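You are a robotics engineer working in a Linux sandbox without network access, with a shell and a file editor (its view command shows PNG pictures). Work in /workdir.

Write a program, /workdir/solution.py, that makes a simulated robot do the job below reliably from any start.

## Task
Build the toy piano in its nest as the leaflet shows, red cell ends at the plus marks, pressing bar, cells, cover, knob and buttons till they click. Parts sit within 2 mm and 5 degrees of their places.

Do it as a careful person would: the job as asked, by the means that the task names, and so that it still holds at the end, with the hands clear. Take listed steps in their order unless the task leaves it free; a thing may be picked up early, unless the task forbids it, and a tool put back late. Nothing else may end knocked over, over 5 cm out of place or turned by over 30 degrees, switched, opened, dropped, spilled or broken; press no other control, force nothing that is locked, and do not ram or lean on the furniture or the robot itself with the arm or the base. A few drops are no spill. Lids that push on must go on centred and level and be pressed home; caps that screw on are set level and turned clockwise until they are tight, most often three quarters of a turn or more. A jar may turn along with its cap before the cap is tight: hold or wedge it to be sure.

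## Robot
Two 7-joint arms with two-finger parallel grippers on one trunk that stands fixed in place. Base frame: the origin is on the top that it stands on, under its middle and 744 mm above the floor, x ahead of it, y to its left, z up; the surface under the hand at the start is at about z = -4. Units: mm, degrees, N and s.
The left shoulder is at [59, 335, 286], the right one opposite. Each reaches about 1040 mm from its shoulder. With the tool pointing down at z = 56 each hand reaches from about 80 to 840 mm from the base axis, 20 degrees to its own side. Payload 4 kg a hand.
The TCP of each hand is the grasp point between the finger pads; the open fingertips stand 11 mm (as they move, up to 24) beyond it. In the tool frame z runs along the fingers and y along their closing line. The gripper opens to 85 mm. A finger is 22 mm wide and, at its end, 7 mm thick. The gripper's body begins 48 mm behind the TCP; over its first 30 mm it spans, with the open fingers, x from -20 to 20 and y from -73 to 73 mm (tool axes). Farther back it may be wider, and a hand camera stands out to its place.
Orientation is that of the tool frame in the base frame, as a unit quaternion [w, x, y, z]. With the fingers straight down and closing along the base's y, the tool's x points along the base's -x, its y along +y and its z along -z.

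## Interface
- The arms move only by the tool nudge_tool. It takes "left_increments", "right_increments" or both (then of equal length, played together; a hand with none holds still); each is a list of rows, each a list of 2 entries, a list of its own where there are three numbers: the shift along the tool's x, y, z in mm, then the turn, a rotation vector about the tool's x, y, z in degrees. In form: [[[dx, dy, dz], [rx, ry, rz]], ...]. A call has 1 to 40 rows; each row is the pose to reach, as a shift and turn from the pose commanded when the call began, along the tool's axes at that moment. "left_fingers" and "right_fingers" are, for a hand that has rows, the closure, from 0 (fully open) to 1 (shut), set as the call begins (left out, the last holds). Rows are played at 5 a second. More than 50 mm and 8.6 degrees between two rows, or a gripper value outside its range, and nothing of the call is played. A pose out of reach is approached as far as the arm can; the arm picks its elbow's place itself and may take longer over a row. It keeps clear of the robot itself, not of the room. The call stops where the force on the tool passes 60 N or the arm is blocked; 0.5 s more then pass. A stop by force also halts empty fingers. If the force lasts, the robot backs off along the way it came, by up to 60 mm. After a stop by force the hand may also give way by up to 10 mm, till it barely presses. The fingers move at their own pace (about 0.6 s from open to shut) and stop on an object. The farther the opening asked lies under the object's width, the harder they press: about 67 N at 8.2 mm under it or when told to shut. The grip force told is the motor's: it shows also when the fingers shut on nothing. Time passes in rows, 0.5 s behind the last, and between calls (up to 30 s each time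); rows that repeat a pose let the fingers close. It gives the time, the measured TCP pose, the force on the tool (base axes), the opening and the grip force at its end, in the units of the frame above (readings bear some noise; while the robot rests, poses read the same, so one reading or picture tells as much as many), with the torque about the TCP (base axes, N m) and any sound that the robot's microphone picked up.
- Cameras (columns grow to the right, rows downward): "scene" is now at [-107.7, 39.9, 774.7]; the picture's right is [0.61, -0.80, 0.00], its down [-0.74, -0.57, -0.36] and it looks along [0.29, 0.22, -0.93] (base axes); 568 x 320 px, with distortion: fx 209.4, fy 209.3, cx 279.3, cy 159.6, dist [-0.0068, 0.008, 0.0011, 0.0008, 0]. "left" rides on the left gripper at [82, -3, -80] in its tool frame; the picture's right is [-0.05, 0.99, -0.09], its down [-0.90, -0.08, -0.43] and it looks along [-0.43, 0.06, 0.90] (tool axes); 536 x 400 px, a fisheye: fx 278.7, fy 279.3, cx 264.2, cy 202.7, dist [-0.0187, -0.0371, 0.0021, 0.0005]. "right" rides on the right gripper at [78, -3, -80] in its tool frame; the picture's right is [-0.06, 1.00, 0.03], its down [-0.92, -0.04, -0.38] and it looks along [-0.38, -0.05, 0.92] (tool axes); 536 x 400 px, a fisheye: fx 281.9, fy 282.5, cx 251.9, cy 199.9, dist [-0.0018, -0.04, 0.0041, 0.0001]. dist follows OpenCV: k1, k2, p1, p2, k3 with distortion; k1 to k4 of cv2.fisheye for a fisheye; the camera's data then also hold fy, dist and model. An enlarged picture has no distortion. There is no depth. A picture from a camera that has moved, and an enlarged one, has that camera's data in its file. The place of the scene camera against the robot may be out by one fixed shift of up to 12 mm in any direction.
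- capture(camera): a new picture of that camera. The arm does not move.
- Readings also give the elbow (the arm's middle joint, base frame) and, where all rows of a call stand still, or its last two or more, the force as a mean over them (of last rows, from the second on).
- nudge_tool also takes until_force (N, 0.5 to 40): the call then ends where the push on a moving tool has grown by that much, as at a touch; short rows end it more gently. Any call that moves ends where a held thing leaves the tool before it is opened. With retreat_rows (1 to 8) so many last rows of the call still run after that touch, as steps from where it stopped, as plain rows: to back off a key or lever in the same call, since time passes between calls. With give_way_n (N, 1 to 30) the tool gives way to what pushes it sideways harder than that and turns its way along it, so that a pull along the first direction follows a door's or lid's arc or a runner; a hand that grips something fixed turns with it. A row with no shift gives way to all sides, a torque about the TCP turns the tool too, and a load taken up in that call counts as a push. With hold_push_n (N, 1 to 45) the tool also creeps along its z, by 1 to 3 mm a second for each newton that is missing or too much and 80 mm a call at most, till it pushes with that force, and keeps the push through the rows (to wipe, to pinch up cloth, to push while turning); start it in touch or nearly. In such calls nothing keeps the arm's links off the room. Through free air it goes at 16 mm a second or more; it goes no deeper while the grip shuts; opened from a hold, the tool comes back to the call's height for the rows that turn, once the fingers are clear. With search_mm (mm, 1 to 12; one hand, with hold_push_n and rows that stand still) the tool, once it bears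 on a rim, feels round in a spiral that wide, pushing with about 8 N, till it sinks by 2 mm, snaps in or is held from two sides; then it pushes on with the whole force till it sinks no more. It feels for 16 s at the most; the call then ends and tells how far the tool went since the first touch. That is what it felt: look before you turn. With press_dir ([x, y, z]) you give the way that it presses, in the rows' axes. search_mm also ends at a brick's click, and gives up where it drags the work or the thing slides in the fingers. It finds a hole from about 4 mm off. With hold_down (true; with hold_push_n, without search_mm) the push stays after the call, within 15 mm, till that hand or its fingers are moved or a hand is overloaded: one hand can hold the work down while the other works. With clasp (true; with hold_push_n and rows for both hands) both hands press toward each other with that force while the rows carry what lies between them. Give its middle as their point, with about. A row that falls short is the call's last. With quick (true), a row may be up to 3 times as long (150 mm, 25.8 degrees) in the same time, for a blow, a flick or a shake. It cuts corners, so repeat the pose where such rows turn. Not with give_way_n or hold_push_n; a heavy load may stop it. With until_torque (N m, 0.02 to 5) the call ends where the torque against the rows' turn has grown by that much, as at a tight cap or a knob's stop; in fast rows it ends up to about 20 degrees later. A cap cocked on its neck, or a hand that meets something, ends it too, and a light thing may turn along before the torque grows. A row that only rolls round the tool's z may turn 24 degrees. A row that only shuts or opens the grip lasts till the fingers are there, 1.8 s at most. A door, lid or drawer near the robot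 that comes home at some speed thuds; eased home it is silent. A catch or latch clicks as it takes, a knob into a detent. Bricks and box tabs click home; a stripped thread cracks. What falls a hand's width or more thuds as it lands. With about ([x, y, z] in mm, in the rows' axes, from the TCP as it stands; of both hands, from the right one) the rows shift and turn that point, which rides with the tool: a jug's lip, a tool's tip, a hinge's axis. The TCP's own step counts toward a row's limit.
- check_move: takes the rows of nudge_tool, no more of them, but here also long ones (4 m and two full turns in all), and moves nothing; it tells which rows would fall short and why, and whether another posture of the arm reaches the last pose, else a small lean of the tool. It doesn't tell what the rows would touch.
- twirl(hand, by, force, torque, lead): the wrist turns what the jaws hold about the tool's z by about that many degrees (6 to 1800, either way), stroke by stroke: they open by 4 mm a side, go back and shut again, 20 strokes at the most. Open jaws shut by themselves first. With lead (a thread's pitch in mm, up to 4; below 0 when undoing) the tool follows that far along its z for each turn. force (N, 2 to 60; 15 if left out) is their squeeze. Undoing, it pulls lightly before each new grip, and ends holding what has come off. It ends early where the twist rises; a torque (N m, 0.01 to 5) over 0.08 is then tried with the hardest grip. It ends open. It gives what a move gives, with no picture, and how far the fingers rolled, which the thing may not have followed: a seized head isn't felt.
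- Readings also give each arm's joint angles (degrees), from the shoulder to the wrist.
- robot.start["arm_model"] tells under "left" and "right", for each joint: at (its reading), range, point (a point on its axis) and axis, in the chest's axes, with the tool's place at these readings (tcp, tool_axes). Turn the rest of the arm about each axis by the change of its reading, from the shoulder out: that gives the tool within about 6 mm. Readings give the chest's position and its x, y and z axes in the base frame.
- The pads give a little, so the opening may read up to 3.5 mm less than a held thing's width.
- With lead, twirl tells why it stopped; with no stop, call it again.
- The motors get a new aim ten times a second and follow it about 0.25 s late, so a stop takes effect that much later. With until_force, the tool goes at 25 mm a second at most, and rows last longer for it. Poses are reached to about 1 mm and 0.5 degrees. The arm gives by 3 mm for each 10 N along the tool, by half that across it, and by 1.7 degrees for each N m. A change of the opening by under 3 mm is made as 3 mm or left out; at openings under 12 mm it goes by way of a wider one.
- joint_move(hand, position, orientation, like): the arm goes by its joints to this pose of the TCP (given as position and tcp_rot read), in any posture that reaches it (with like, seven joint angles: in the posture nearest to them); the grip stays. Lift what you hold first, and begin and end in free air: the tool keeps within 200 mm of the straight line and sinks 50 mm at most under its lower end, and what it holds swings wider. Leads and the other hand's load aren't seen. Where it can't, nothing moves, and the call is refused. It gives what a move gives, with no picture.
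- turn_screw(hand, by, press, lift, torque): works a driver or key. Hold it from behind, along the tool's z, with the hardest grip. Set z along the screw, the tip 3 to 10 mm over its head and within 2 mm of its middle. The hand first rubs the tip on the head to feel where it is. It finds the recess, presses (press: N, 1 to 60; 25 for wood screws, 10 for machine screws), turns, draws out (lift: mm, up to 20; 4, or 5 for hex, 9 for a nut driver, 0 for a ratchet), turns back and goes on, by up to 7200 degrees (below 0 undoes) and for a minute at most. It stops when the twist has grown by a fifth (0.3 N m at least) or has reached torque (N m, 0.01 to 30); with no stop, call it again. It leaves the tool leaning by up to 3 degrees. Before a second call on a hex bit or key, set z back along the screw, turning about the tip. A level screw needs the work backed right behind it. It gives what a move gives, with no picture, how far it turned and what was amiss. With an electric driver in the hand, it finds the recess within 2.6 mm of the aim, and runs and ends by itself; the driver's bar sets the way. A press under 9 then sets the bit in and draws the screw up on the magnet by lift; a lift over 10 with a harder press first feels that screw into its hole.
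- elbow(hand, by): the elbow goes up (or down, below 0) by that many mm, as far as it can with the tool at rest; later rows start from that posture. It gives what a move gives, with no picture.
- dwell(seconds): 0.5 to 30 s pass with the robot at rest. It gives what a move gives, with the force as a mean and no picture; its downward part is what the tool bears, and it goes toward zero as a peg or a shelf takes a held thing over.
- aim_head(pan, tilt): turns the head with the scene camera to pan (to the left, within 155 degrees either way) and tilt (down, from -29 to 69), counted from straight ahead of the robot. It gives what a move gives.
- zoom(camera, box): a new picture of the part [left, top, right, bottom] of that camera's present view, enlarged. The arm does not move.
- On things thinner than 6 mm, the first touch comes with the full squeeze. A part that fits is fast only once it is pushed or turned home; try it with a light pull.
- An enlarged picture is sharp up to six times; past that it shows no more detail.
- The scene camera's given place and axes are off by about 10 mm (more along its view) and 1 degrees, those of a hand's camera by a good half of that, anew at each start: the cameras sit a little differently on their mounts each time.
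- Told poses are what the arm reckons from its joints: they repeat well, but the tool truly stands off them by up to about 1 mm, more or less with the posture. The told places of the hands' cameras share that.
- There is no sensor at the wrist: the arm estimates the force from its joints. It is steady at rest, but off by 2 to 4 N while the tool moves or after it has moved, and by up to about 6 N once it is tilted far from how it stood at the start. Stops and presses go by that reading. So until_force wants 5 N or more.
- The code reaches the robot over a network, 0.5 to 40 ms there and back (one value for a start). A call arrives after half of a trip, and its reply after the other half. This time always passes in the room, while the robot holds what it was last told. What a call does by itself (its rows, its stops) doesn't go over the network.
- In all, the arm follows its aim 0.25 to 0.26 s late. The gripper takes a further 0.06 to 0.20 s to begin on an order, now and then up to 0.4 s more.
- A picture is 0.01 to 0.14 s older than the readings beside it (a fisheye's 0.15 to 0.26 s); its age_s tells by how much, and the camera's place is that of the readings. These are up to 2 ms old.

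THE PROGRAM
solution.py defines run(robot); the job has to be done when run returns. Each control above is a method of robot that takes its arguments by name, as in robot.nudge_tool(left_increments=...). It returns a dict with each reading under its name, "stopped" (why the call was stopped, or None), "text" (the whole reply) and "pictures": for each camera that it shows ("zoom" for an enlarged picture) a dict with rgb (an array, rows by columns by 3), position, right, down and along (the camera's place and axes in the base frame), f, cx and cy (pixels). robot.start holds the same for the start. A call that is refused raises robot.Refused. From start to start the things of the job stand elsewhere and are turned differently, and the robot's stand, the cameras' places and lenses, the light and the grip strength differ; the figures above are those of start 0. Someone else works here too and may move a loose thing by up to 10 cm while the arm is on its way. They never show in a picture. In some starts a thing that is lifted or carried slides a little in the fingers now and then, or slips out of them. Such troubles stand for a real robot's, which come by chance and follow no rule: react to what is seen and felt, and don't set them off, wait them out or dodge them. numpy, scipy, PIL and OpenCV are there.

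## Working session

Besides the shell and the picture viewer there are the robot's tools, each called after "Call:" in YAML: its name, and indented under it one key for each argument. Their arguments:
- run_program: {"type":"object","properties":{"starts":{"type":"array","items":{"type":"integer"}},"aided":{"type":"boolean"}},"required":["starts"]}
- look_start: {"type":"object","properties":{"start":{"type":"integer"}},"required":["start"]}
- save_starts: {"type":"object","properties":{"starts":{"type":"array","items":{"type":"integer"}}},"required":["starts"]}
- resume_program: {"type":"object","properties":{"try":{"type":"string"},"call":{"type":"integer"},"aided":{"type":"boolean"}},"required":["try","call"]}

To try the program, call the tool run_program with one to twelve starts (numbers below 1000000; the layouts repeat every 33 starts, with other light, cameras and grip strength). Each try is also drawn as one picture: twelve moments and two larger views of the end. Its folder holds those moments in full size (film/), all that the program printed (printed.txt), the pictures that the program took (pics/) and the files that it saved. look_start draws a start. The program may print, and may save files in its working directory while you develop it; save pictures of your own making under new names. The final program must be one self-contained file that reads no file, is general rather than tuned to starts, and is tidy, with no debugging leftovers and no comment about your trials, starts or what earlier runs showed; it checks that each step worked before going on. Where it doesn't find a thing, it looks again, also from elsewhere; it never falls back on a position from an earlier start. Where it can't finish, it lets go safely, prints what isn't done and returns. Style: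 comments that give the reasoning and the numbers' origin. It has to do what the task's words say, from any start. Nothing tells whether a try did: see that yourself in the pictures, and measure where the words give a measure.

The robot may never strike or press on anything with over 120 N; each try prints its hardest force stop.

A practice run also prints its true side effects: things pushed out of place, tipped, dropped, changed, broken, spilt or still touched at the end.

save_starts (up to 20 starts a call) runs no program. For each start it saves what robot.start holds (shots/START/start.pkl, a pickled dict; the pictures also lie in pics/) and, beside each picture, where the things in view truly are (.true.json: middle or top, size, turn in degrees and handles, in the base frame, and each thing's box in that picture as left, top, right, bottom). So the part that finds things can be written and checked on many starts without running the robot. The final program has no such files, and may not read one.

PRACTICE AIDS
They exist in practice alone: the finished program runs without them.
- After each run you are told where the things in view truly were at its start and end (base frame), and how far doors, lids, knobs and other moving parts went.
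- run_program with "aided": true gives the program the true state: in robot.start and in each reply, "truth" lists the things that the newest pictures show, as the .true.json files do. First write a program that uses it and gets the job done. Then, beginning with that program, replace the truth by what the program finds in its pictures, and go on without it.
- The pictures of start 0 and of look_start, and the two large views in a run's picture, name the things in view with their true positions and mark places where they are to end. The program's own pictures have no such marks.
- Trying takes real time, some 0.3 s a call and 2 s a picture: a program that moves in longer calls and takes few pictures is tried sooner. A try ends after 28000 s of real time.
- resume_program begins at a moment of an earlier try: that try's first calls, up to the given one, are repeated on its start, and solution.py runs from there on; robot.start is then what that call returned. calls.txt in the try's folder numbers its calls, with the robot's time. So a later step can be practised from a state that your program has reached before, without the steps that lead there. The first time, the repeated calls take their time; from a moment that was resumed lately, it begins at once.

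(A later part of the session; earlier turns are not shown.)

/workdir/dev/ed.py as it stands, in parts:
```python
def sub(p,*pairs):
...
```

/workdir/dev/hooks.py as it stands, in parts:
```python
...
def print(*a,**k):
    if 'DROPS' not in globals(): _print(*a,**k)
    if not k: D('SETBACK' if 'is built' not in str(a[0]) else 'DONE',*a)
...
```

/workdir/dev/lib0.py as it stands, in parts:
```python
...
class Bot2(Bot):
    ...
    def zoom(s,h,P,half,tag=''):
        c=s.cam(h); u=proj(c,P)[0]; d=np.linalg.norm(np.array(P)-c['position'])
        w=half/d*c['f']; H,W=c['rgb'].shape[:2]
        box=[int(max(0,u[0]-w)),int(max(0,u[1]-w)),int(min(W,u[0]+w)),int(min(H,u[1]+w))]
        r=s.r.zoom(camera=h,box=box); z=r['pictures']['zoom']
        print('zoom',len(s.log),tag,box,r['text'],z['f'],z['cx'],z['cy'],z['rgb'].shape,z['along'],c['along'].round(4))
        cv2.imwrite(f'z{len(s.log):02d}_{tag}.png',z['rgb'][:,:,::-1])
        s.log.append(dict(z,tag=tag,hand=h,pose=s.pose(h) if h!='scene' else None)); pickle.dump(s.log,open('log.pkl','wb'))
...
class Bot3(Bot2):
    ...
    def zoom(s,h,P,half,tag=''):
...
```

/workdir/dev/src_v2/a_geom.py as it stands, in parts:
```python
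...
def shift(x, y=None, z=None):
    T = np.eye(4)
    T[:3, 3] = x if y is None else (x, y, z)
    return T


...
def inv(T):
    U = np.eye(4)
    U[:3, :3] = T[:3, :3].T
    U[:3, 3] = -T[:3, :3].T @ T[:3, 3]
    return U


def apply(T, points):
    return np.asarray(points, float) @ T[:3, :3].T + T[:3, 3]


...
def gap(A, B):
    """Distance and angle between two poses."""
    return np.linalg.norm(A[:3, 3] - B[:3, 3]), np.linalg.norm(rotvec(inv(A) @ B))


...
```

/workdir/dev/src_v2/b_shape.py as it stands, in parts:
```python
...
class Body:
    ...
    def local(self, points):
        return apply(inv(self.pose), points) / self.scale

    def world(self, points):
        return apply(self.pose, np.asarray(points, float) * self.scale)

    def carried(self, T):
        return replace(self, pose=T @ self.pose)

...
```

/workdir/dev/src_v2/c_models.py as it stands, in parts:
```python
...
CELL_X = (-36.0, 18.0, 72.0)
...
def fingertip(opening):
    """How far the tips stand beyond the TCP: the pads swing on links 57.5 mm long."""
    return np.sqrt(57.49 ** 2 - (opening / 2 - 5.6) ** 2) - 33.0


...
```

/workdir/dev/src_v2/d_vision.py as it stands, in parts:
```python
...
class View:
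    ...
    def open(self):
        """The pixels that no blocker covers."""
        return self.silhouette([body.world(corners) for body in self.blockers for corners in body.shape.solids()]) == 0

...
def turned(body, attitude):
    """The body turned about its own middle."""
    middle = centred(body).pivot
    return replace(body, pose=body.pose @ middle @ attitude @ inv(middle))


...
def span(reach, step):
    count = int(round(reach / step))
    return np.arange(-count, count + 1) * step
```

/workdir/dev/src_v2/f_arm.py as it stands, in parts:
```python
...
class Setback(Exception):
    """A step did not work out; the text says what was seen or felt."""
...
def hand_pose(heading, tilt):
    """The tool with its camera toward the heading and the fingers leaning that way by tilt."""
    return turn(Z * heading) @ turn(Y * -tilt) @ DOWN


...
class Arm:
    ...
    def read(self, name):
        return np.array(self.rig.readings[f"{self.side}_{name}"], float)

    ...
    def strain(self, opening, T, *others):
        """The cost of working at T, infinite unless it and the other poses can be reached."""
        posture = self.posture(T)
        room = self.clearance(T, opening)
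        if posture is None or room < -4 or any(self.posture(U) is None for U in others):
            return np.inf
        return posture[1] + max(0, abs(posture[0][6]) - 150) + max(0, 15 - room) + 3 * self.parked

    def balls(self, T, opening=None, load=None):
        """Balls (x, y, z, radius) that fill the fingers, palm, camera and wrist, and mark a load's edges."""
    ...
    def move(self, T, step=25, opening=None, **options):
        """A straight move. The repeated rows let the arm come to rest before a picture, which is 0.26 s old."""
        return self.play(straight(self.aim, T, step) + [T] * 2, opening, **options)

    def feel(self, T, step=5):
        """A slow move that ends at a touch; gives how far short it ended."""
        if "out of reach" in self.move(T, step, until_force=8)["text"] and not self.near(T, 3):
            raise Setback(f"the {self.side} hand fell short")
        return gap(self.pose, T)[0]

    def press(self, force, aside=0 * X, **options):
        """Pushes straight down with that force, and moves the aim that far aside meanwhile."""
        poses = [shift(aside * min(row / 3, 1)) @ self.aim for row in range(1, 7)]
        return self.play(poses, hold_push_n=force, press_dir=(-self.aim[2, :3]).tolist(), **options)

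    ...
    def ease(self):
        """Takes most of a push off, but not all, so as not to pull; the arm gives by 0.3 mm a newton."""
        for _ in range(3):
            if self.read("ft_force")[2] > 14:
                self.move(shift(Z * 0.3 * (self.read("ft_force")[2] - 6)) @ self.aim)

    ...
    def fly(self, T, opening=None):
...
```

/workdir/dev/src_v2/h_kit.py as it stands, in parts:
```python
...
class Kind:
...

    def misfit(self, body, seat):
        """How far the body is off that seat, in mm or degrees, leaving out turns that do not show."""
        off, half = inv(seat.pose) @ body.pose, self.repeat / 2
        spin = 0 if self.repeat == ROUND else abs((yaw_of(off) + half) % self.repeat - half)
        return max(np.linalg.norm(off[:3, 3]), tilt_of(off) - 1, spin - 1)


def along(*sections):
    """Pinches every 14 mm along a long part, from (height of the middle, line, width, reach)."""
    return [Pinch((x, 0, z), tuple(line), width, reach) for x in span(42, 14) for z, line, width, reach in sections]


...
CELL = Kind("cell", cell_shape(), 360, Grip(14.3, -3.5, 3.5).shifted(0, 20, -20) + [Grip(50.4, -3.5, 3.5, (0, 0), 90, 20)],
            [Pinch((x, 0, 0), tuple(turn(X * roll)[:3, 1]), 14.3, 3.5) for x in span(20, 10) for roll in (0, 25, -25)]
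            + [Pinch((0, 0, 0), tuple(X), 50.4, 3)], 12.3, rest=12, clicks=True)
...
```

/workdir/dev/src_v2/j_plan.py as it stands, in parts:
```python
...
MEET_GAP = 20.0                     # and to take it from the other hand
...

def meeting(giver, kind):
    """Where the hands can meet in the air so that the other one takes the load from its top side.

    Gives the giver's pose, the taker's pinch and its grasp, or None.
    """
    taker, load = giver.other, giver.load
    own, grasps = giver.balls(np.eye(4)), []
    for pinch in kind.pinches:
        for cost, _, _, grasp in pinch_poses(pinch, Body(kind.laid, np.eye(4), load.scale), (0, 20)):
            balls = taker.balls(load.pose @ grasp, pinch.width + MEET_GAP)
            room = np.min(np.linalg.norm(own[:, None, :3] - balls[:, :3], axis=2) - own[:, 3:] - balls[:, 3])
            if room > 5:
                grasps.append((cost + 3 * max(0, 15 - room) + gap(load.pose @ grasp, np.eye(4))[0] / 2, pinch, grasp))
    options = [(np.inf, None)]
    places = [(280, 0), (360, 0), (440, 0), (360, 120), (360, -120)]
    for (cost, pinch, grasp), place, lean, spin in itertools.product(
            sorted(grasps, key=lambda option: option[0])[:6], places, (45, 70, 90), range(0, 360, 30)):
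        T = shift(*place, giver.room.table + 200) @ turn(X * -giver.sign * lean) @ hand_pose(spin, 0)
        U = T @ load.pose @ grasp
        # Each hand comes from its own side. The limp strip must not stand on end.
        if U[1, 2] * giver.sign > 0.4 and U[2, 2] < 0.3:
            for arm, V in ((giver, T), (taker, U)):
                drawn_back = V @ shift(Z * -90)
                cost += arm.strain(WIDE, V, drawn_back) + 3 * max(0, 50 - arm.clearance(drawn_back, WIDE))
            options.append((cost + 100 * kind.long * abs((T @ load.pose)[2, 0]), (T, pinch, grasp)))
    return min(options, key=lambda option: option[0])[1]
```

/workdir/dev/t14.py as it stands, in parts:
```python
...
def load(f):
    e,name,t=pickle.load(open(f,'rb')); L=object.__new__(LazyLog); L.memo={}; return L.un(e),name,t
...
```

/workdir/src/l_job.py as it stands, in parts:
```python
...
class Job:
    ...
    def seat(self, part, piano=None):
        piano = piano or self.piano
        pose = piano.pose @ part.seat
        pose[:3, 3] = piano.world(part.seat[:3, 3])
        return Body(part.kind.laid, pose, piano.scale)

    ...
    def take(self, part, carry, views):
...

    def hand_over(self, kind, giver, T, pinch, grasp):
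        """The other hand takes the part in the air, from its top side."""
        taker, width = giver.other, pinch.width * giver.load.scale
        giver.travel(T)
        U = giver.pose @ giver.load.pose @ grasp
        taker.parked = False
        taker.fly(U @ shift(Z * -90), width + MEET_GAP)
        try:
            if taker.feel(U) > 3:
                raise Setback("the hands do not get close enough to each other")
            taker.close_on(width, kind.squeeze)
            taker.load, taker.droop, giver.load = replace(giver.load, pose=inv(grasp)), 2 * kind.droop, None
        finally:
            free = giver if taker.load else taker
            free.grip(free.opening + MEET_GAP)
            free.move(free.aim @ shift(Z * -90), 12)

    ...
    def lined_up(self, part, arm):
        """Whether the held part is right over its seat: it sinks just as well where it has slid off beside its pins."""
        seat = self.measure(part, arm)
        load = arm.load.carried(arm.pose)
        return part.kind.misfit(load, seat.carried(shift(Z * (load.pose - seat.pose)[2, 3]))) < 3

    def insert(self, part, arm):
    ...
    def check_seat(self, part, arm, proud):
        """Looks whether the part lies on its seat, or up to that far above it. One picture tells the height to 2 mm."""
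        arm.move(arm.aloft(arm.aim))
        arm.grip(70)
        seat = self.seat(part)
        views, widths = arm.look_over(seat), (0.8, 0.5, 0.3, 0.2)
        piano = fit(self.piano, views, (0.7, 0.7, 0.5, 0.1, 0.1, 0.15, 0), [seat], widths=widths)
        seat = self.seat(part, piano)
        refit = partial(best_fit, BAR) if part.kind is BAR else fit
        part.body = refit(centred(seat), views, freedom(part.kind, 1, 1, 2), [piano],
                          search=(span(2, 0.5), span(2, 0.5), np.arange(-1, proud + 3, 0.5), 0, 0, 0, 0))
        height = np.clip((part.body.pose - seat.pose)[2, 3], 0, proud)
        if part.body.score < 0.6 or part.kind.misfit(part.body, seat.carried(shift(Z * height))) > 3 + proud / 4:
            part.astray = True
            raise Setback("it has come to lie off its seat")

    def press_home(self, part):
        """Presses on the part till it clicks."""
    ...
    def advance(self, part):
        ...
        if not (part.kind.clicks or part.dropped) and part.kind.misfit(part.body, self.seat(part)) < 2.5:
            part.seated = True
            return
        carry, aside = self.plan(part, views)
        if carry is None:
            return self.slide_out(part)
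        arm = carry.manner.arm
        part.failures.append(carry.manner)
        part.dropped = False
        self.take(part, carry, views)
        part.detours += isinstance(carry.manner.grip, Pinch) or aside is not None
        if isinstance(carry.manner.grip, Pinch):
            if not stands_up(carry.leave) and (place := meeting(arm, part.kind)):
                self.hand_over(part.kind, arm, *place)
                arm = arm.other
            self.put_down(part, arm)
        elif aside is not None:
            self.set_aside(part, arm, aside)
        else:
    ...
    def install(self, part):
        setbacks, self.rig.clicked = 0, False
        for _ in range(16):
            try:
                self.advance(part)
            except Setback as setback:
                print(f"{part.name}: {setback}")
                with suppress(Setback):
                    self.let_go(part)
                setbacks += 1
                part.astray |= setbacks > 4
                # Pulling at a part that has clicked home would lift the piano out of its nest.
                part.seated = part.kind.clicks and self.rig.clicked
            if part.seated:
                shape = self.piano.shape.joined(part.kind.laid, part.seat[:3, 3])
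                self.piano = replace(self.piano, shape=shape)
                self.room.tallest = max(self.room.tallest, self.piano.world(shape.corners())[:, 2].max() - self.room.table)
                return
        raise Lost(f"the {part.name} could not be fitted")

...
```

View /workdir/v/a.png

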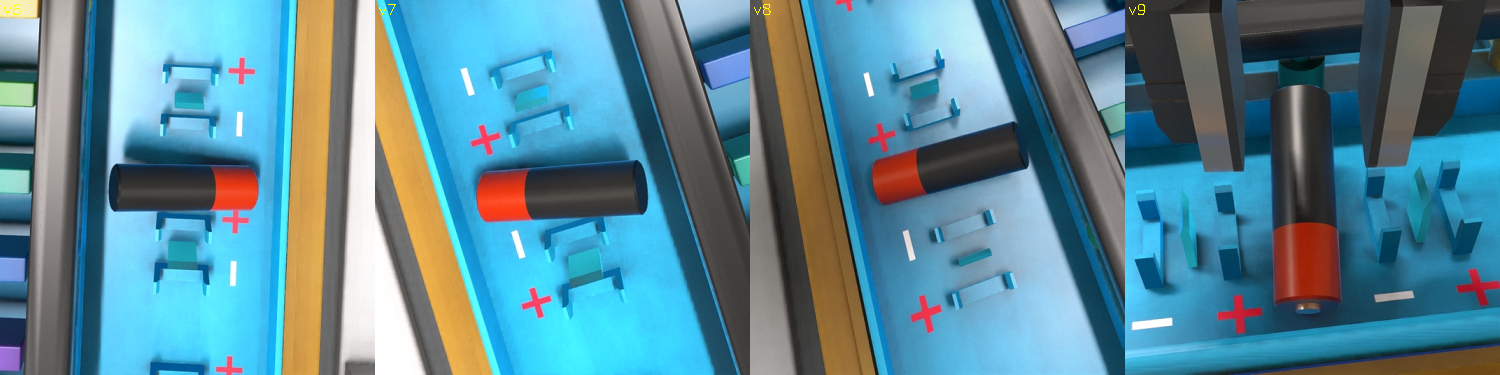

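```bash
cd /workdir && cat src/f_arm.py
```

```text
# ---------------------------------------------------------------------------
# The arms: what they reach, what they must keep clear of, and how they move and look.
# ---------------------------------------------------------------------------
WIDE = 85.2                     # the opening read with the fingers fully open
DOWN = np.diag([1.0, -1, -1, 1])


class Setback(Exception):
    """A step did not work out; the text says what was seen or felt."""


class Lost(Exception):
    """A step cannot be done at all."""


def hand_pose(heading, tilt):
    """The tool with its camera toward the heading and the fingers leaning that way by tilt."""
    return turn(Z * heading) @ turn(Y * -tilt) @ DOWN


def raised(T, height):
    """The tool moved up by that much, in the plane of its pads."""
    return shift(unit(Z - T[:3, 1] * T[2, 1]) * height) @ T


def zyz(R):
    return np.degrees([np.arctan2(R[1, 2], R[0, 2]), np.arccos(np.clip(R[2, 2], -1, 1)),
                       np.arctan2(R[2, 1], -R[2, 0])])


def straight(A, B, step):
    """Poses from A (left out) to B, at most step mm and a sixth of that in degrees apart."""
    distance, angle = gap(A, B)
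    count = int(max(distance, angle * 6) / step) + 1
    return [blend(A, B, (i + 1) / count) for i in range(count)]


class Rig:
    """The robot with its newest readings."""

    def __init__(self, robot):
        self.robot = robot
        self.readings = dict(robot.start)
        self.clicked = False

    def call(self, name, **arguments):
        try:
            reply = getattr(self.robot, name)(**arguments)
        except self.robot.Refused as refusal:
            raise Setback(f"{name} was refused: {refusal}") from None
        self.readings.update(reply)
        self.clicked |= any(sound in str(reply.get("heard")) for sound in ("snap", "click"))
        return reply


@dataclass
class Room:
    """The table's height, the middle of the leaflet's foot, and the robot's own columns (x, y, radius)."""
    table: float
    leaflet: np.ndarray
    columns: list
    tallest: float = 50.0       # the cover with its handle, while it lies on the table

    def clearance(self, balls):
        """The least gap between these balls (x, y, z, radius) and what stands up from the table."""
        x, y, z = apply(inv(self.leaflet), balls[:, :3]).T
        # The sheet is 420 mm wide, stands 265 high and leans back by 30 degrees against the wall;
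        # another kit's leaflet stands in line with it on the right. A window sill juts out just above the wrist's height.
        beside = np.minimum(np.abs(x) - 212, 630 - x)
        gaps = [np.maximum.reduce([beside, z - 275, 0.5 * z - 0.866 * y]), 170 - y, np.maximum(140 - y, 280 - z)]
        gaps += [np.hypot(balls[:, 0] - a, balls[:, 1] - b) - r for a, b, r in self.columns]
        return float(np.min(np.array(gaps) - balls[:, 3]))


class Arm:
    def __init__(self, rig, side):
        self.rig, self.side = rig, side
        self.sign = 1 if side == "left" else -1
        model = rig.readings["arm_model"][side]
        points = np.vstack([model["point"], model["tcp"]]) + rig.readings["chest position"]
        self.shoulder = np.append(points[0, :2], points[1, 2])
        self.upper, self.fore, self.hand = np.linalg.norm(points[3::2] - points[1:-1:2], axis=1)
        self.lens = rig.readings["pictures"][side]
        self.told_mount = inv(self.pose) @ camera_pose(self.lens)
        self.correction = np.eye(4)     # from the camera's told pose to its true one
        self.load = None                # the held part, in the tool frame
        self.droop = 0.0                # how far its ends hang down
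        self.aim, self.aim_readings = self.pose, 1      # the pose commanded, and how many readings tell it
        self.room = self.other = None
        self.parked = False

    def read(self, name):
        return np.array(self.rig.readings[f"{self.side}_{name}"], float)

    @property
    def pose(self):
        T = shift(self.read("position"))
        T[:3, :3] = Rotation.from_quat(np.roll(self.read("tcp_rot"), -1)).as_matrix()
        return T

    @property
    def opening(self):
        return float(np.clip(self.read("opening"), 0, WIDE))

    @property
    def holding(self):
        """Empty fingers bear no force, unless they have shut on each other."""
        return self.read("grip_force") > 1 and self.opening > 0.6

    @property
    def mount(self):
        return self.told_mount @ self.correction

    # Reach ---------------------------------------------------------------
    def wrist(self, T):
        return T[:3, 3] - self.hand * T[:3, 2] - self.shoulder

    def bend(self, T):
        squares = np.sum(self.wrist(T) ** 2) - self.upper ** 2 - self.fore ** 2
        return np.degrees(np.arccos(np.clip(squares / (2 * self.upper * self.fore), -1, 1)))

    def joints_for(self, T, swivel):
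        """Shoulder and wrist are ball joints, so the elbow's swivel from straight up fixes all seven angles."""
        line, bend = unit(self.wrist(T)), self.bend(T)
        out = turn(line * swivel)[:3, :3] @ unit(Z - line * line[2])
        upper = unit(line * (self.upper + self.fore * np.cos(np.radians(bend)))
                     + out * self.fore * np.sin(np.radians(bend)))
        hinge = np.cross(out, line)
        frame = np.column_stack([np.cross(hinge, upper), hinge, upper])
        first = zyz(frame)
        if abs(first[2]) > 90:
            first = first * (1, -1, 1) + (180, 0, 180)
        last = zyz((frame @ turn(Y * bend)[:3, :3]).T @ T[:3, :3]) + (0, 0, 180)
        return wrap(np.r_[first * (-self.sign, 1, self.sign), bend, last * (self.sign, 1, self.sign)])

    def posture(self, T):
        """Joint angles a few degrees inside their ranges, and how strained they are; None if out of reach."""
        bend = self.bend(T)
        if 20 < bend < 142.5:
            for swivel in (0, 10, -10, 20, -20, 32, -32):
                q = self.joints_for(T, swivel)
                if abs(q[4]) < 125 and 15 < q[5] < 112 and abs(q[6]) < 168:
                    return q, abs(swivel) + max(0, bend - 137) * 3 + max(0, 38 - bend)
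        return None

    def strain(self, opening, T, *others):
        """The cost of working at T, infinite unless it and the other poses can be reached."""
        posture = self.posture(T)
        room = self.clearance(T, opening)
        if posture is None or room < -4 or any(self.posture(U) is None for U in others):
            return np.inf
        return posture[1] + max(0, abs(posture[0][6]) - 150) + max(0, 15 - room) + 3 * self.parked

    def balls(self, T, opening=None, load=None):
        """Balls (x, y, z, radius) that fill the fingers, palm, camera and wrist, and mark a load's edges."""
        opening = self.opening if opening is None else opening
        tip = fingertip(opening)
        rows = [(0, g * y, z, r) for g in (-1, 1) for y, z, r in (
            (opening / 2 + 3, tip - 12, 12), (opening / 2 + 20, tip - 62, 22), (43 + opening / 10, -68, 22))]
        rows += [(0, 0, z, 48) for z in (-100, -170, -240, -310)] + [(80, 0, -90, 30)]
        if load is not None:
            corners = load.world(load.shape.corners())
            rows += [(*p, 0) for p in np.linspace(corners[:4], corners[4:], 5).reshape(-1, 3)]
        rows = np.array(rows, float)
        rows[:, :3] = apply(T, rows[:, :3])
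        return rows

    def clearance(self, T, opening=None, load=None):
        """The least gap between the room and the hand, its load or the forearm, which lies above the line to the shoulder."""
        forearm = [(*(self.shoulder + self.wrist(T) * (share, share, 1)), 45) for share in (0.9, 0.8, 0.7)]
        return self.room.clearance(np.vstack([self.balls(T, opening, load), forearm]))

    # Paths ---------------------------------------------------------------
    def chart(self, T, roll):
        """A pose as the wrist's bearing and radius, the height, the tool's lean, and its spin.

        Straight lines in these values stay within reach and wind the last joint (now at roll) the right way.
        """
        wrist = self.wrist(T)
        bearing = np.degrees(np.arctan2(wrist[1], wrist[0]))
        local = turn(Z * -bearing) @ T
        lean = unit(np.cross(-Z, local[:3, 2])) * (180 - tilt_of(local))
        near = -self.sign * roll
        spin = near + wrap(yaw_of(turn(-lean) @ local) - near)
        return np.array([bearing, np.hypot(*wrist[:2]), T[2, 3], lean[0], lean[1], spin])

    def charted(self, values):
        bearing, radius, height, lean_x, lean_y, spin = values
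        swing = turn(Z * bearing)
        T = swing @ turn((lean_x, lean_y, 0)) @ hand_pose(spin, 0)
        T[:3, 3] = self.shoulder + swing[:3, 0] * radius + self.hand * T[:3, 2]
        T[2, 3] = height
        return T

    def sweep(self, a, b):
        coarse = [self.charted(a + (b - a) * t) for t in np.linspace(0, 1, 7)]
        # A row may be 50 mm and 8.6 degrees long. A part is carried at half that speed.
        step = 44 if self.load is None else 22
        count = int(6 * max(max(d / step, angle / 7.8) for d, angle in map(gap, coarse, coarse[1:]))) + 1
        # A load that is level at both ends may dip in between.
        return [self.aloft(self.charted(a + (b - a) * (i + 1) / count)) for i in range(count)]

    def aloft(self, T):
        """The pose, raised if need be till hand and load pass over all that lies on the table."""
        balls = self.balls(T, load=self.load)
        lowest = np.min(balls[:, 2] - balls[:, 3]) - (self.droop if self.load else 0)
        return shift(Z * max(0, self.room.table + self.room.tallest + 14 - lowest)) @ T

    def route(self, A, B, roll, opening):
        """The sweep from A to B, with a step aside at either end where it would graze something."""
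        # The elbow's range lets the wrist be 246 to 729 mm from the shoulder, with a little to spare.
        spans = [246, 729] + [np.linalg.norm(self.wrist(T)) for T in (A, B)]

        def room_for(poses):
            if not all(min(spans) - 1 < np.linalg.norm(self.wrist(T)) < max(spans) + 1 for T in poses):
                return -1e3
            return min(self.clearance(T, opening, self.load) for T in poses)

        def asides(T, roll):
            """Ways from T into more open space, each with its length, its room and the values at its end."""
            here = self.chart(T, roll)
            forward, outward = -self.room.leaflet[:3, 1], unit((T[:3, 3] - self.shoulder) * (1, 1, 0))
            steps = (0 * Z, forward * 60, forward * 130, forward * 60 + Z * 150,
                     outward * 70, outward * 150, outward * (290 - here[1]), X * 80, X * 190)
            ends = [self.chart(shift(step) @ T, roll) for step in steps]
            for end in ends + [here + (-share * here[0], 60, 0, 0, 0, 0) for share in (0.4, 0.7)]:
                poses = [T] + self.sweep(here, end)
                yield gap(T, poses[-1])[0], room_for(poses), poses, end

        wanted = min(12, room_for([A]) - 1, room_for([B]) - 1)
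        tried = [(-np.inf, [])]
        pairs = itertools.product(asides(A, self.read("joint angles")[6]), asides(B, roll))
        for (_, room_a, out, a), (_, room_b, back, b) in sorted(pairs, key=lambda pair: pair[0][0] + pair[1][0]):
            if min(room_a, room_b) > max(room for room, _ in tried):
                between = self.sweep(a, b)
                tried.append((min(room_a, room_b, room_for(between)), out[1:] + between + back[-2::-1]))
            if tried[-1][0] >= wanted:
                break
        room, poses = max(tried, key=lambda pair: pair[0])
        if room < min(wanted, -5):
            raise Setback(f"the {self.side} hand has no free way")
        return poses

    # Moves ---------------------------------------------------------------
    def play(self, poses, opening=None, **options):
        """Plays these poses as rows.

        Rows count from the pose commanded, which is not told. The joints stick and slip around it
        by up to 0.6 mm at the tool, so it is taken as the mean of the readings since the last long move.
        """
        back, poses = inv(self.aim), straight(self.aim, poses[0], 49) + poses[1:]
        options[f"{self.side}_increments"] = [[(back @ T)[:3, 3].tolist(), rotvec(back @ T).tolist()] for T in poses]
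        if opening is not None:
            options[f"{self.side}_fingers"] = float(np.clip(1 - opening / WIDE, 0, 1))
        reply = self.rig.call("nudge_tool", **options)
        distance, angle = gap(self.aim, poses[-1])
        kept = distance < 100 and angle < 10 and self.near(poses[-1], 2) and not reply["stopped"]
        self.aim_readings = min(self.aim_readings + 1, 8) if kept else 1
        self.aim = blend(poses[-1], self.pose, 1 / self.aim_readings)
        if self.load is not None and not self.holding:
            raise Setback("it slipped out of the fingers")
        return reply

    def grip(self, opening):
        self.play([self.aim] * 3, opening)

    def close_on(self, width, squeeze):
        self.grip(max(0.0, width - squeeze) if width > 12 else 0.0)
        # The pads give, so the opening reads up to 3.5 mm low.
        if not (self.read("grip_force") > 5 and max(width - 4.5, 0.6) < self.opening < width + 3):
            raise Setback(f"the fingers closed to {self.opening:.1f} mm with {self.read('grip_force'):.0f} N "
                          f"on a part {width:.1f} mm wide")

    def move(self, T, step=25, opening=None, **options):
        """A straight move. The repeated rows let the arm come to rest before a picture, which is 0.26 s old."""
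        return self.play(straight(self.aim, T, step) + [T] * 2, opening, **options)

    def feel(self, T, step=5):
        """A slow move that ends at a touch; gives how far short it ended."""
        if "out of reach" in self.move(T, step, until_force=8)["text"] and not self.near(T, 3):
            raise Setback(f"the {self.side} hand fell short")
        return gap(self.pose, T)[0]

    def press(self, force, aside=0 * X, **options):
        """Pushes straight down with that force, and moves the aim that far aside meanwhile."""
        poses = [shift(aside * min(row / 3, 1)) @ self.aim for row in range(1, 7)]
        return self.play(poses, hold_push_n=force, press_dir=(-self.aim[2, :3]).tolist(), **options)

    def drag(self, way, force):
        """Goes that way at 15 mm a second, pushing down all the while."""
        poses = straight(self.aim, shift(way) @ self.aim, 3)
        for first in range(0, len(poses), 30):
            if self.play(poses[first:first + 30], hold_push_n=force, press_dir=(-self.aim[2, :3]).tolist())["stopped"]:
                break

    def press_till_click(self, most):
        """Pushes harder step by step, with that many newtons at most, and then lightly again.

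        A stretched arm bends under the load, and would drive the tool up to 9 mm aside, which cocks
        the part or slides off it. So each step takes back the drift and the side force (0.2 mm a
        newton) that the last one left, and half as much again for what it will bring. Past 5 mm
        in all, the elbow lags so far that the arm counts as blocked, and relaxes.
        """
        start, rest = self.pose, self.read("ft_force")
        taken_back = 0 * X
        for force in (15, 25, 35, 45):
            drift = ((self.pose - start)[:3, 3] - 0.2 * (self.read("ft_force") - rest)) * (1, 1, 0)
            if self.rig.clicked or force > most + 8 or np.linalg.norm(drift) > 6:
                break
            before, taken_back = taken_back, taken_back + 1.5 * drift
            taken_back *= 5 / max(np.linalg.norm(taken_back), 5)
            if self.press(min(force, most), before - taken_back)["stopped"] and not self.rig.clicked:
                taken_back = 0 * X
                self.press(min(force, most))
        if not self.rig.clicked and most > 45 and self.read("ft_force")[2] > 40:
            # The stiffest catches take 42 N, and the force read may be 4 N off: 2 mm more give some 5 N more.
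            self.move(shift(Z * -2) @ self.aim, 0.5)
        if self.read("ft_force")[2] > 14:
            self.press(8, taken_back)

    def ease(self):
        """Takes most of a push off, but not all, so as not to pull; the arm gives by 0.3 mm a newton."""
        for _ in range(3):
            if self.read("ft_force")[2] > 14:
                self.move(shift(Z * 0.3 * (self.read("ft_force")[2] - 6)) @ self.aim)

    def release(self, spare):
        """Opens by that much, and draws the fingers up along their pads. Openings under 12 mm would overshoot."""
        self.load = None
        self.ease()
        self.grip(max(self.opening + spare, 12.5))
        self.play(straight(self.aim, raised(self.aim, 25), 8))

    def travel(self, T, opening=None):
        """Goes to that pose, or as near above it as is clear of things, with the other arm out of the way."""
        self.other.park()
        self.parked = False
        self.fly(T, opening)

    def fly(self, T, opening=None):
        here, A, B = self.aim, self.aloft(self.aim), self.aloft(T)
        if self.posture(B) is None:
            raise Setback(f"out of the {self.side} hand's reach")
        joints = self.posture(B)[0]
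        poses = straight(here, A, 25 if self.load is None else 12) + self.route(A, B, joints[6], opening) + [B] * 3
        # At 22 rows a call, its whole turn stays under 180 degrees.
        for part in np.array_split(np.array(poses), (len(poses) + 21) // 22):
            reply = self.play(list(part), opening)
            if reply["stopped"] or not self.near(part[-1]):
                break
            # The arm lets its elbow drift aside, and may wind its shoulder up to the stops that way.
            if 40 < abs(self.read("joint angles")[2]) < 90:
                with suppress(Setback):
                    self.rig.call("elbow", hand=self.side, by=200)
                self.move(part[-1])
        wound = np.abs(self.read("joint angles")[[0, 2, 4]]) > (155, 125, 150)
        if not self.near(B) or wound.any():
            if np.linalg.norm(self.read("ft_force")) > 20 or "leant on" in reply["text"]:
                raise Setback(f"the {self.side} hand met something on its way")
            self.change_posture(B)

    def near(self, T, within=5):
        distance, angle = gap(self.pose, T)
        return distance < within and angle < 0.4 * within

    def change_posture(self, T):
        """Goes by the joints where rows fall short; from higher up, since the tool may then sink by 50 mm."""
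        high = shift(Z * 60) @ T
        joints = (self.posture(high) or self.posture(T))[0]
        self.move(shift(Z * 60) @ self.aloft(self.pose))
        quaternion = np.roll(Rotation.from_matrix(T[:3, :3]).as_quat(), 1)
        self.rig.call("joint_move", hand=self.side, position=high[:3, 3].tolist(),
                      orientation=quaternion.tolist(), like=joints.tolist())
        self.aim = self.pose
        self.move(T)
        if not self.near(T):
            raise Setback(f"the {self.side} hand fell short")

    def park(self):
        """Swings the arm out to its own side, above the height of the leaflets, so that the upper arm leans away too."""
        if not self.parked:
            spin = np.clip(self.chart(self.pose, self.read("joint angles")[6])[5], -140, 140)
            places = [self.charted([self.sign * 80, radius, 310, 0, 0, spin]) for radius in (460, 390, 320)]
            self.fly(max(places, key=lambda T: min(self.clearance(T), 40)))
            self.parked = True

    # Pictures ------------------------------------------------------------
    def outlooks(self, point, distance, slant=12):
        """Poses within reach from which the camera sees that point, at a slant toward the fingers (which are at 40)."""
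        ahead = np.array([-np.sin(np.radians(slant)), 0, np.cos(np.radians(slant))])
        found = []
        for heading, tilt in itertools.product(range(0, 360, 20), (0, 15, 30, 45)):
            T = shift(point) @ hand_pose(heading, tilt) @ shift(-self.mount[:3, 3] - ahead * distance)
            posture = self.posture(T)
            if posture and posture[1] < 12 and self.clearance(T, WIDE) > 25:
                found.append(T)
        return found

    def effort(self, T):
        """About how many rows the way there takes."""
        now = self.chart(self.pose, self.read("joint angles")[6])
        then = self.chart(T, self.joints_for(T, 0)[6])
        distance, angle = gap(self.pose, T)
        return max(distance / 44, angle / 7.8, abs(then[5] - now[5]) / 10) + 20 * self.parked

    def look(self, points):
        """An enlarged picture that holds these points, as far as the camera sees them."""
        lens = self.lens
        q = apply(inv(self.pose @ self.mount), points)
        # The fisheye's frame ends at slopes of about 1.2 sideways and 0.85 up and down.
        limit = np.array([1.1, 0.85])
        slopes = np.clip(q[:, :2] / np.maximum(q[:, 2:], 1), -limit, limit)
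        # Enlarged pictures are square, and gain nothing past six times.
        half = np.clip(np.ptp(slopes, axis=0).max() / 2, 0.17, 0.8)
        middle = np.clip((slopes.min(0) + slopes.max(0)) / 2, half - limit, limit - half)
        corners = middle + half * np.array([(-1, -1), (-1, 1), (1, -1), (1, 1)])
        angle = np.arctan(np.linalg.norm(corners, axis=1, keepdims=True))
        radius = angle * np.polyval(np.append(lens["dist"][::-1], 1), angle ** 2) * lens["f"]
        uv = np.clip(unit(corners) * radius + (lens["cx"], lens["cy"]), 0, lens["rgb"].shape[1::-1])
        box = [int(v) for v in np.sort(uv, axis=0)[1:3].ravel()]
        picture = self.rig.call("zoom", camera=self.side, box=box)["pictures"]["zoom"]
        told = camera_pose(picture)
        return View(picture, told @ self.correction, [Body(gripper_shape(self.opening), told @ inv(self.told_mount))])

    def look_over(self, body):
        """Pictures of all of the body; of a long one, in two halves to get more detail."""
        corners = body.shape.corners()
        size, middle = np.ptp(corners, axis=0), corners.mean(0)
        corners = corners + 8 * np.sign(corners - middle)
        if size.max() < 80:
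            return [self.look(body.world(corners))]
        along = size == size.max()
        return [self.look(body.world(np.where(along, half(corners, middle), corners))) for half in (np.minimum, np.maximum)]


def around(point, reach):
    return np.asarray(point, float) + reach * np.array([X, -X, Y, -Y])
```

```bash
cd /workdir && grep -n "CELL_X" src/c_models.py; sed -n '/^def base_shape/,/^def /p' src/c_models.py; grep -n heard runs/058_start269/dev.txt | sed -e 's/q \[[^]]*\]//' -e 's/ \+/ /g' | cut -c1-250 | head -4; cat > solution.py <<'E'
import numpy as np
from scipy.spatial.transform import Rotation
def run(robot):
    R=Rotation.from_quat(np.roll(robot.start['left_tcp_rot'],-1))
    def show(r):
        t=robot.capture(camera='left').get('truth') or []
        print(r['left_position'][2],r['left_ft_force'],r.get('heard'),[(x['name'][-5:],x['centre'],x['tilt']) for x in t if any(k in x['name'] for k in ('case','base','speaker'))or 'cell' in x['name'] and x['centre'][1]>250])
    show(robot.start)
    for s in (2,2,3,4,6,10,15):
        d=R.inv().apply([0,0,s])
        show(robot.nudge_tool(left_increments=[[list(d*k/3),[0,0,0]] for k in (1,2,3,3)]))
E
```

```text
7:CELL_X = (-36.0, 18.0, 72.0)
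41:    for middle, g in itertools.product(CELL_X, (-1, 1)):
def base_shape():
    s = Shape()

    def blade(x, y, w, length, top):
        s.box((x - w, y - length, 0), (x + w, y + length, top - 2), edges=False)
        s.line((x, y - length, top), (x, y + length, top))
        for a in (-1, 1):
            s.line((x + a * w, y - length, 0), (x + a * w, y + length, 0), X * a, -Z)
            for b in (-1, 1):
                s.line((x + a * w, y + b * length, 0), (x + a * w, y + b * length, top - 2), X * a, Y * b)

    s.box((-108, -5.9, 0), (108, 5.9, 12.8), step=3)
    for x in KEY_X:
        s.pin(x, 0, 12.8, 25.05, 1.97, 1, 1.8)
    for x in np.arange(-112, 113, 28):
        blade(x, -45, 0.6, 4, 19.7)
    for x in (-100, -56, 0, 56, 100):
        s.box((x - 1.9, -82, 0), (x + 1.9, -62, 2.05))
    for g in (-1, 1):
        s.pin(g * 56, -72, 2, 12.65, 1.97, 1, 1.8)
        for x, y, r, shoulder, tip in ((116, 0, 5, 25.6, 33.1), (118, -26, 4, 14.85, 22.05),
                                       (118, 66, 4, 14.85, 22.05)):
            s.drum((g * x, y, 0), r, shoulder)
            s.circle((g * x, y, shoulder), r, 90, 0)
            s.pin(g * x, y, shoulder, tip, 1.97, 1, 2)
    for x in (-63, -9, 45, 99):
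        blade(x, 41, 1, 5, 16.1)
    for middle, g in itertools.product(CELL_X, (-1, 1)):
        x = middle + g * 18
        s.box((x - 2, 33.4, 0), (x + 2, 48.6, 3.8))
        s.box((x - 2, 31.35, 0), (x + 2, 33.4, 12.1))
        s.box((x - 2, 48.6, 0), (x + 2, 50.65, 12.1))
        # Only the stroke that plus and minus share: which is which is read from their colour.
        s.outline([(middle + g * MARK_X + a * 4.9, MARK_Y + b, 0) for a, b in ((1, 1), (-1, 1), (-1, -1), (1, -1))])
    s.circle((-96, 39, 6), 22.8, 90, 0)
    s.circle((-96, 39, 6), 21.3, 90, 180)
    s.circle((-96, 39, 0), 22.8, -90, 0)
    for lo, hi in (((-128, -99), (-125.3, 75)), ((125.3, -99), (128, 75)),
                   ((-128, -99), (128, -96.6)), ((-128, 72.6), (128, 75))):
        s.box(lo + (0,), hi + (16.2,), edges=False)
    s.box((-136, -108, -10), (136, 84, -0.3), edges=False)
    s.box((-147, -120, -10), (147, 95, -5), edges=False)
    return s


def board_shape():
```

Call:
resume_program:
  try: "058_start269"
  call: 503
  aided: true

```text
start 269: the program ran to its end; ended at 914 s after 15 calls; force stops 0; side effects: piano cell is still touched; piano case is out of what held it; picture: runs/059_start269/film.png
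truly, at the start (base frame, mm): contact board middle [510.0, 309.0, 13.0], turned 74.0 degrees; dome strip middle [560.0, 297.0, 14.0], turned -105.0 degrees; red piano key middle [569.0, 519.0, 10.0], turned -132.0 degrees; orange piano key middle [188.0, 508.0, 6.0], turned 152.0 degrees; yellow piano key middle [721.0, 536.0, 6.0], turned -155.0 degrees; green piano key middle [552.0, 795.0, 6.0], turned 70.0 degrees; teal piano key middle [408.0, 576.0, 10.0], turned 179.0 degrees; blue piano key middle [568.0, 627.0, 10.0], turned 64.0 degrees; purple piano key middle [467.0, 726.0, 10.0], turned 146.0 degrees; pink piano key middle [622.0, 682.0, 10.0], turned -122.0 degrees; large speaker middle [259.0, -29.0, 5.0], turned 126.0 degrees; key bar middle [611.0, 300.0, 16.0], turned 75.0 degrees; dry cell middle [429.0, 122.0, 11.0], turned -88.0 degrees; dry cell middle [303.0, 107.0, 6.0], turned 76.0 degrees; dry cell middle [363.0, -35.0, 11.0], turned 93.0 degrees; piano cover middle [173.0, 90.0, 21.0], turned -102.0 degrees
truly, at the end (base frame, mm): red piano key middle [388.0, 443.0, 39.0], turned -105.0 degrees; orange piano key middle [381.0, 417.0, 44.0], turned -105.0 degrees; yellow piano key middle [374.0, 392.0, 48.0], turned -105.0 degrees; green piano key middle [367.0, 367.0, 52.0], turned -105.0 degrees; teal piano key middle [360.0, 341.0, 56.0], turned -105.0 degrees; blue piano key middle [353.0, 316.0, 60.0], turned -105.0 degrees; purple piano key middle [345.0, 291.0, 64.0], turned -105.0 degrees; pink piano key middle [338.0, 265.0, 68.0], turned -105.0 degrees; large speaker middle [465.0, 420.0, 40.0], turned -23.0 degrees; key bar middle [403.0, 346.0, 70.0], turned 74.0 degrees; dry cell middle [437.0, 317.0, 64.0], turned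 -20.0 degrees; dry cell middle [303.0, 107.0, 6.0], turned 76.0 degrees; dry cell middle [363.0, -35.0, 11.0], turned 93.0 degrees; piano cover middle [173.0, 90.0, 21.0], turned -102.0 degrees; volume knob middle [494.0, 34.0, 9.0], turned 105.0 degrees; red tune button middle [446.0, 60.0, 12.0], turned 88.0 degrees
46.1 [0.2, -2.2, 2.8] None [('eaker', [462.0, 422.0, 15.0], 0), (' cell', [437.0, 317.0, 23.0], 82)]
46.1 [1.3, -1.3, -3.1] None [('eaker', [462.0, 422.0, 15.0], 0), (' cell', [437.0, 317.0, 23.0], 82)]
48.1 [0.6, -0.9, -4.1] None [('eaker', [462.0, 422.0, 17.0], 1), (' cell', [437.0, 317.0, 25.0], 82)]
50.6 [0.9, -1.0, -4.8] None [('eaker', [462.0, 422.0, 20.0], 2), (' cell', [437.0, 317.0, 28.0], 82)]
56.0 [1.4, -2.4, -4.3] None [('eaker', [462.0, 422.0, 24.0], 4), (' cell', [437.0, 317.0, 33.0], 81)]
62.1 [1.2, -1.8, -4.1] None [('eaker', [463.0, 422.0, 29.0], 6), (' cell', [437.0, 317.0, 39.0], 81)]
72.2 [1.4, -2.7, -3.1] None [('eaker', [463.0, 421.0, 36.0], 9), (' cell', [437.0, 317.0, 49.0], 80)]
87.4 [2.1, -3.0, -3.5] None [('eaker', [465.0, 420.0, 40.0], 13), (' cell', [437.0, 317.0, 64.0], 80)]
```

```bash
cd /workdir && cat > solution.py <<'E'
import numpy as np
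from scipy.spatial.transform import Rotation
def run(robot):
    R=Rotation.from_quat(np.roll(robot.start['left_tcp_rot'],-1))
    def show(r):
        t=robot.capture(camera='left').get('truth') or []
        print(r['left_position'],r['left_ft_force'],r['left_opening'],r.get('heard'),[(x['name'][-5:],x['centre'],x['tilt']) for x in t if any(k in x['name'] for k in ('case','base','speaker'))or 'cell' in x['name'] and x['centre'][1]>250])
    show(robot.start)
    a=np.array([np.cos(np.radians(-20)),np.sin(np.radians(-20)),0]); Z=np.array([0,0,1.])
    for s in (2*a,2*a,2*a,4*Z,-4*Z,-6*a,-3*a,-3*a,4*Z):
        d=R.inv().apply(s)
        show(robot.nudge_tool(left_increments=[[list(d*k/3),[0,0,0]] for k in (1,2,3,3)]))
    robot.zoom(camera='left',box=[170,170,370,370])
E
```

```text
(no output)
```

Call:
resume_program:
  try: "058_start269"
  call: 503
  aided: true

```text
start 269: the program ran to its end; ended at 916 s after 20 calls; force stops 0; side effects: piano cell is still touched; picture: runs/060_start269/film.png
truly, at the start (base frame, mm): contact board middle [510.0, 309.0, 13.0], turned 74.0 degrees; dome strip middle [560.0, 297.0, 14.0], turned -105.0 degrees; red piano key middle [569.0, 519.0, 10.0], turned -132.0 degrees; orange piano key middle [188.0, 508.0, 6.0], turned 152.0 degrees; yellow piano key middle [721.0, 536.0, 6.0], turned -155.0 degrees; green piano key middle [552.0, 795.0, 6.0], turned 70.0 degrees; teal piano key middle [408.0, 576.0, 10.0], turned 179.0 degrees; blue piano key middle [568.0, 627.0, 10.0], turned 64.0 degrees; purple piano key middle [467.0, 726.0, 10.0], turned 146.0 degrees; pink piano key middle [622.0, 682.0, 10.0], turned -122.0 degrees; large speaker middle [259.0, -29.0, 5.0], turned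 126.0 degrees; key bar middle [611.0, 300.0, 16.0], turned 75.0 degrees; dry cell middle [429.0, 122.0, 11.0], turned -88.0 degrees; dry cell middle [303.0, 107.0, 6.0], turned 76.0 degrees; dry cell middle [363.0, -35.0, 11.0], turned 93.0 degrees; piano cover middle [173.0, 90.0, 21.0], turned -102.0 degrees
truly, at the end (base frame, mm): red piano key middle [385.0, 444.0, 29.0], turned -104.0 degrees; orange piano key middle [379.0, 418.0, 29.0], turned -103.0 degrees; yellow piano key middle [372.0, 392.0, 29.0], turned -104.0 degrees; green piano key middle [365.0, 367.0, 29.0], turned -104.0 degrees; teal piano key middle [359.0, 341.0, 29.0], turned -103.0 degrees; blue piano key middle [352.0, 315.0, 29.0], turned -103.0 degrees; purple piano key middle [345.0, 289.0, 29.0], turned -104.0 degrees; pink piano key middle [338.0, 263.0, 29.0], turned -103.0 degrees; large speaker middle [462.0, 423.0, 18.0], turned -23.0 degrees; key bar middle [402.0, 343.0, 39.0], turned 76.0 degrees; dry cell middle [436.0, 317.0, 26.0], turned -20.0 degrees; dry cell middle [303.0, 107.0, 6.0], turned 76.0 degrees; dry cell middle [363.0, -35.0, 11.0], turned 93.0 degrees; piano cover middle [173.0, 90.0, 21.0], turned -102.0 degrees; volume knob middle [494.0, 34.0, 9.0], turned 105.0 degrees; green tune button middle [440.0, 15.0, 12.0], turned 98.0 degrees
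[440.3, 314.6, 46.1] [0.2, -2.2, 2.8] 13.5 None [('eaker', [462.0, 422.0, 15.0], 0), (' cell', [437.0, 317.0, 23.0], 82)]
[440.4, 314.5, 46.0] [-2.0, -0.9, 3.0] 13.5 None [('eaker', [462.0, 422.0, 15.0], 0), (' cell', [437.0, 317.0, 23.0], 82)]
[440.7, 314.5, 46.0] [-4.2, -0.3, 4.0] 13.5 None [('eaker', [463.0, 422.0, 15.0], 0), (' cell', [437.0, 317.0, 23.0], 82)]
[441.1, 314.8, 45.9] [-6.5, 1.6, 5.1] 13.5 None [('eaker', [463.0, 422.0, 15.0], 0), (' cell', [437.0, 317.0, 23.0], 82)]
[441.1, 314.9, 45.9] [-5.6, 0.6, -3.6] 13.5 None [('eaker', [463.0, 422.0, 15.0], 0), (' cell', [437.0, 317.0, 23.0], 82)]
[441.1, 314.8, 45.8] [-6.2, 1.4, 5.2] 13.5 None [('eaker', [463.0, 422.0, 15.0], 0), (' cell', [437.0, 317.0, 23.0], 82)]
[440.9, 314.9, 45.9] [0.3, -1.4, 3.1] 13.5 None [('eaker', [463.0, 422.0, 15.0], 0), (' cell', [437.0, 317.0, 23.0], 82)]
[439.5, 315.0, 46.0] [6.0, -3.2, 0.7] 13.5 None [('eaker', [462.0, 423.0, 15.0], 0), (' cell', [436.0, 317.0, 23.0], 82)]
[439.4, 315.1, 46.0] [7.9, -4.8, -0.1] 13.5 None [('eaker', [462.0, 423.0, 15.0], 0), (' cell', [436.0, 317.0, 23.0], 82)]
[439.2, 315.3, 48.7] [9.8, -4.1, -3.1] 13.5 None [('eaker', [462.0, 423.0, 18.0], 1), (' cell', [436.0, 317.0, 26.0], 82)]
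```

```bash
cd /workdir && python - <<'E'
exec(open('/workdir/dev/ed.py').read())
sub('j_plan.py','''def meeting(giver, kind):''','''def room_between(balls, others):
    return np.min(np.linalg.norm(balls[:, None, :3] - others[:, :3], axis=2) - balls[:, 3:] - others[:, 3])


def brace_for(arm, T, piano):
    """The pose in which the other hand's shut fingers bear on the key bar, close to that arm's hand at T."""
    helper, options = arm.other, [(np.inf, None)]
    taken = np.vstack([arm.balls(U, 30) for U in (T, shift(Z * 25) @ T)])
    for x, heading, tilt in itertools.product(span(100, 20), range(0, 360, 20), (20, 35, 50)):
        U = shift(piano.world((x, 0, 33.6))) @ hand_pose(heading, tilt) @ shift(10, 0, -fingertip(0))
        way = (U, U @ shift(Z * -90))
        # Each hand comes from its own side.
        if U[1, 2] * arm.sign > 0.25 and all(room_between(taken, helper.balls(V, 0)) > 8 for V in way):
            options.append((gap(U, T)[0] + tilt / 2 + helper.strain(0, *way), U))
    return min(options, key=lambda option: option[0])[1]


def meeting(giver, kind):''',
'''            balls = taker.balls(load.pose @ grasp, pinch.width + MEET_GAP)
            room = np.min(np.linalg.norm(own[:, None, :3] - balls[:, :3], axis=2) - own[:, 3:] - balls[:, 3])
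''','''            room = room_between(own, taker.balls(load.pose @ grasp, pinch.width + MEET_GAP))
''')
sub('l_job.py','''    def hand_over(self, kind, giver''','''    def caught(self, part):
        """Whether it is a cell that has fallen with its middle in a seat, where the catch holds it however it is turned."""
        x, y, z = self.piano.local(part.body.middle)
        return part.kind is CELL and z < 17.5 and np.hypot(np.subtract(CELL_X, x), y - 41).min() < 4

    def pull_out(self, part, carry, views):
        """Takes a cell out of a catch. The other hand holds the piano down, which would else come along."""
        arm, helper = carry.manner.arm, carry.manner.arm.other
        U = brace_for(arm, part.body.pose @ carry.take, self.piano)
        if U is None:
            raise Setback("the other hand cannot hold the piano down")
        self.take(part, carry, views)
        load, arm.load, helper.parked = arm.load, None, False
        helper.fly(U @ shift(Z * -90), 0)
        try:
            if helper.feel(shift(Z * 10) @ U) > 3 or helper.feel(shift(Z * -6) @ U, 2) < 2:
                raise Setback("the other hand does not bear on the key bar")
            helper.press(35, hold_down=True)
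            arm.move(shift(Z * 20) @ arm.aim, 1)
            if arm.read("ft_force")[2] < -10:
                arm.move(shift(Z * -20) @ arm.aim, 2, until_force=40)
                raise Setback("the catch does not let go of it")
            arm.load = load
        finally:
            helper.ease()
            helper.move(helper.aim @ shift(Z * -90), 12)

    def hand_over(self, kind, giver''',
'''        # What has merely fallen onto its seat.....        carry, aside =''','''        if self.off_seat(part, self.seat(part), 4 * part.kind.clicks) < 2.5 and part.dropped == part.kind.clicks:
            # What has merely fallen onto its seat is lifted and set down properly, unless a catch has hold of it.
            if part.kind.clicks:
                part.dropped = False
                self.press_home(part)
            part.seated = True
            return
''',
'''        part.dropped = False
        self.take(part, carry, views)
''','''        part.dropped = self.rig.clicked = False
        (self.pull_out if self.caught(part) else self.take)(part, carry, views)
''',
'''        height = np.clip((part.body.pose - seat.pose)[2, 3], 0, proud)
        if part.body.score < 0.6 or part.kind.misfit(part.body, seat.carried(shift(Z * height))) > 3 + proud / 4:
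''','''        if part.body.score < 0.6 or part.kind.misfit(part.body, seat, proud) > 3 + proud / 4:
''',
'''self.off_seat(part, self.seat(part), 4 * part.kind.clicks)''','''part.kind.misfit(part.body, self.seat(part), 4 * part.kind.clicks)''',
'''        load = arm.load.carried(arm.pose)
        return part.kind.misfit(load, seat.carried(shift(Z * (load.pose - seat.pose)[2, 3]))) < 3
''','''        return part.kind.misfit(arm.load.carried(arm.pose), seat, np.inf) < 3
''',
'''part.seated = part.kind.clicks and self.rig.clicked
''','''part.seated = part.kind.clicks and self.rig.clicked and not part.dropped
''')
sub('h_kit.py','''    def misfit(self, body, seat):
        """How far the body is off that seat, in mm or degrees, leaving out turns that do not show."""
        off, half = inv(seat.pose) @ body.pose, self.repeat / 2
''','''    def misfit(self, body, seat, proud=0):
        """How far the body is off that seat, in mm or degrees, leaving out so much height and turns that do not show."""
        off, half = inv(seat.pose) @ body.pose, self.repeat / 2
        off[2, 3] -= np.clip(off[2, 3], 0, proud)
''')
E
sed -n '/def advance/,/part.failures.pop/p' src/l_job.py | head -30; ls runs/058_start269/ck4* runs/058_start269/ck50*; dev/b.sh 'UPTO=13' 058_start269 $(grep -m3 TRY runs/058_start269/dev.txt | tail -1 | sed 's/.*ck\([0-9]*\).*/\1/'); grep -m4 TRY runs/058_start269/dev.txt
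```

```text
    def advance(self, part):
        """Takes the part once, and brings it to its seat or to a better place."""
        self.table.tune(part)
        rough = part.body
        if not part.located:
            rough, part.bumps = self.table.next_sighting(part), []
            part.body = part.body or rough
        views = (self.examine if part.astray else self.inspect)(part, rough)
        if part.kind.misfit(part.body, self.seat(part), 4 * part.kind.clicks) < 2.5 and part.dropped == part.kind.clicks:
            # What has merely fallen onto its seat is lifted and set down properly, unless a catch has hold of it.
            if part.kind.clicks:
                part.dropped = False
                self.press_home(part)
            part.seated = True
            return
        carry, aside = self.plan(part, views)
        if carry is None:
            return self.slide_out(part)
        arm = carry.manner.arm
        part.failures.append(carry.manner)
        part.dropped = self.rig.clicked = False
        (self.pull_out if self.caught(part) else self.take)(part, carry, views)
        part.detours += isinstance(carry.manner.grip, Pinch) or aside is not None
        if isinstance(carry.manner.grip, Pinch):
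            if not stands_up(carry.leave) and (place := meeting(arm, part.kind)):
                self.hand_over(part.kind, arm, *place)
                arm = arm.other
            self.put_down(part, arm)
        elif aside is not None:
            self.set_aside(part, arm, aside)
runs/058_start269/ck461.pkl
runs/058_start269/ck473.pkl
runs/058_start269/ck486.pkl
runs/058_start269/ck507.pkl
2982 solution.py
 815.0 TRY ck461 cell 1 
 836.5 TRY ck473 cell 1 astray
 866.1 TRY ck486 cell 1 astray
 910.9 TRY ck507 cell 1 astray
```

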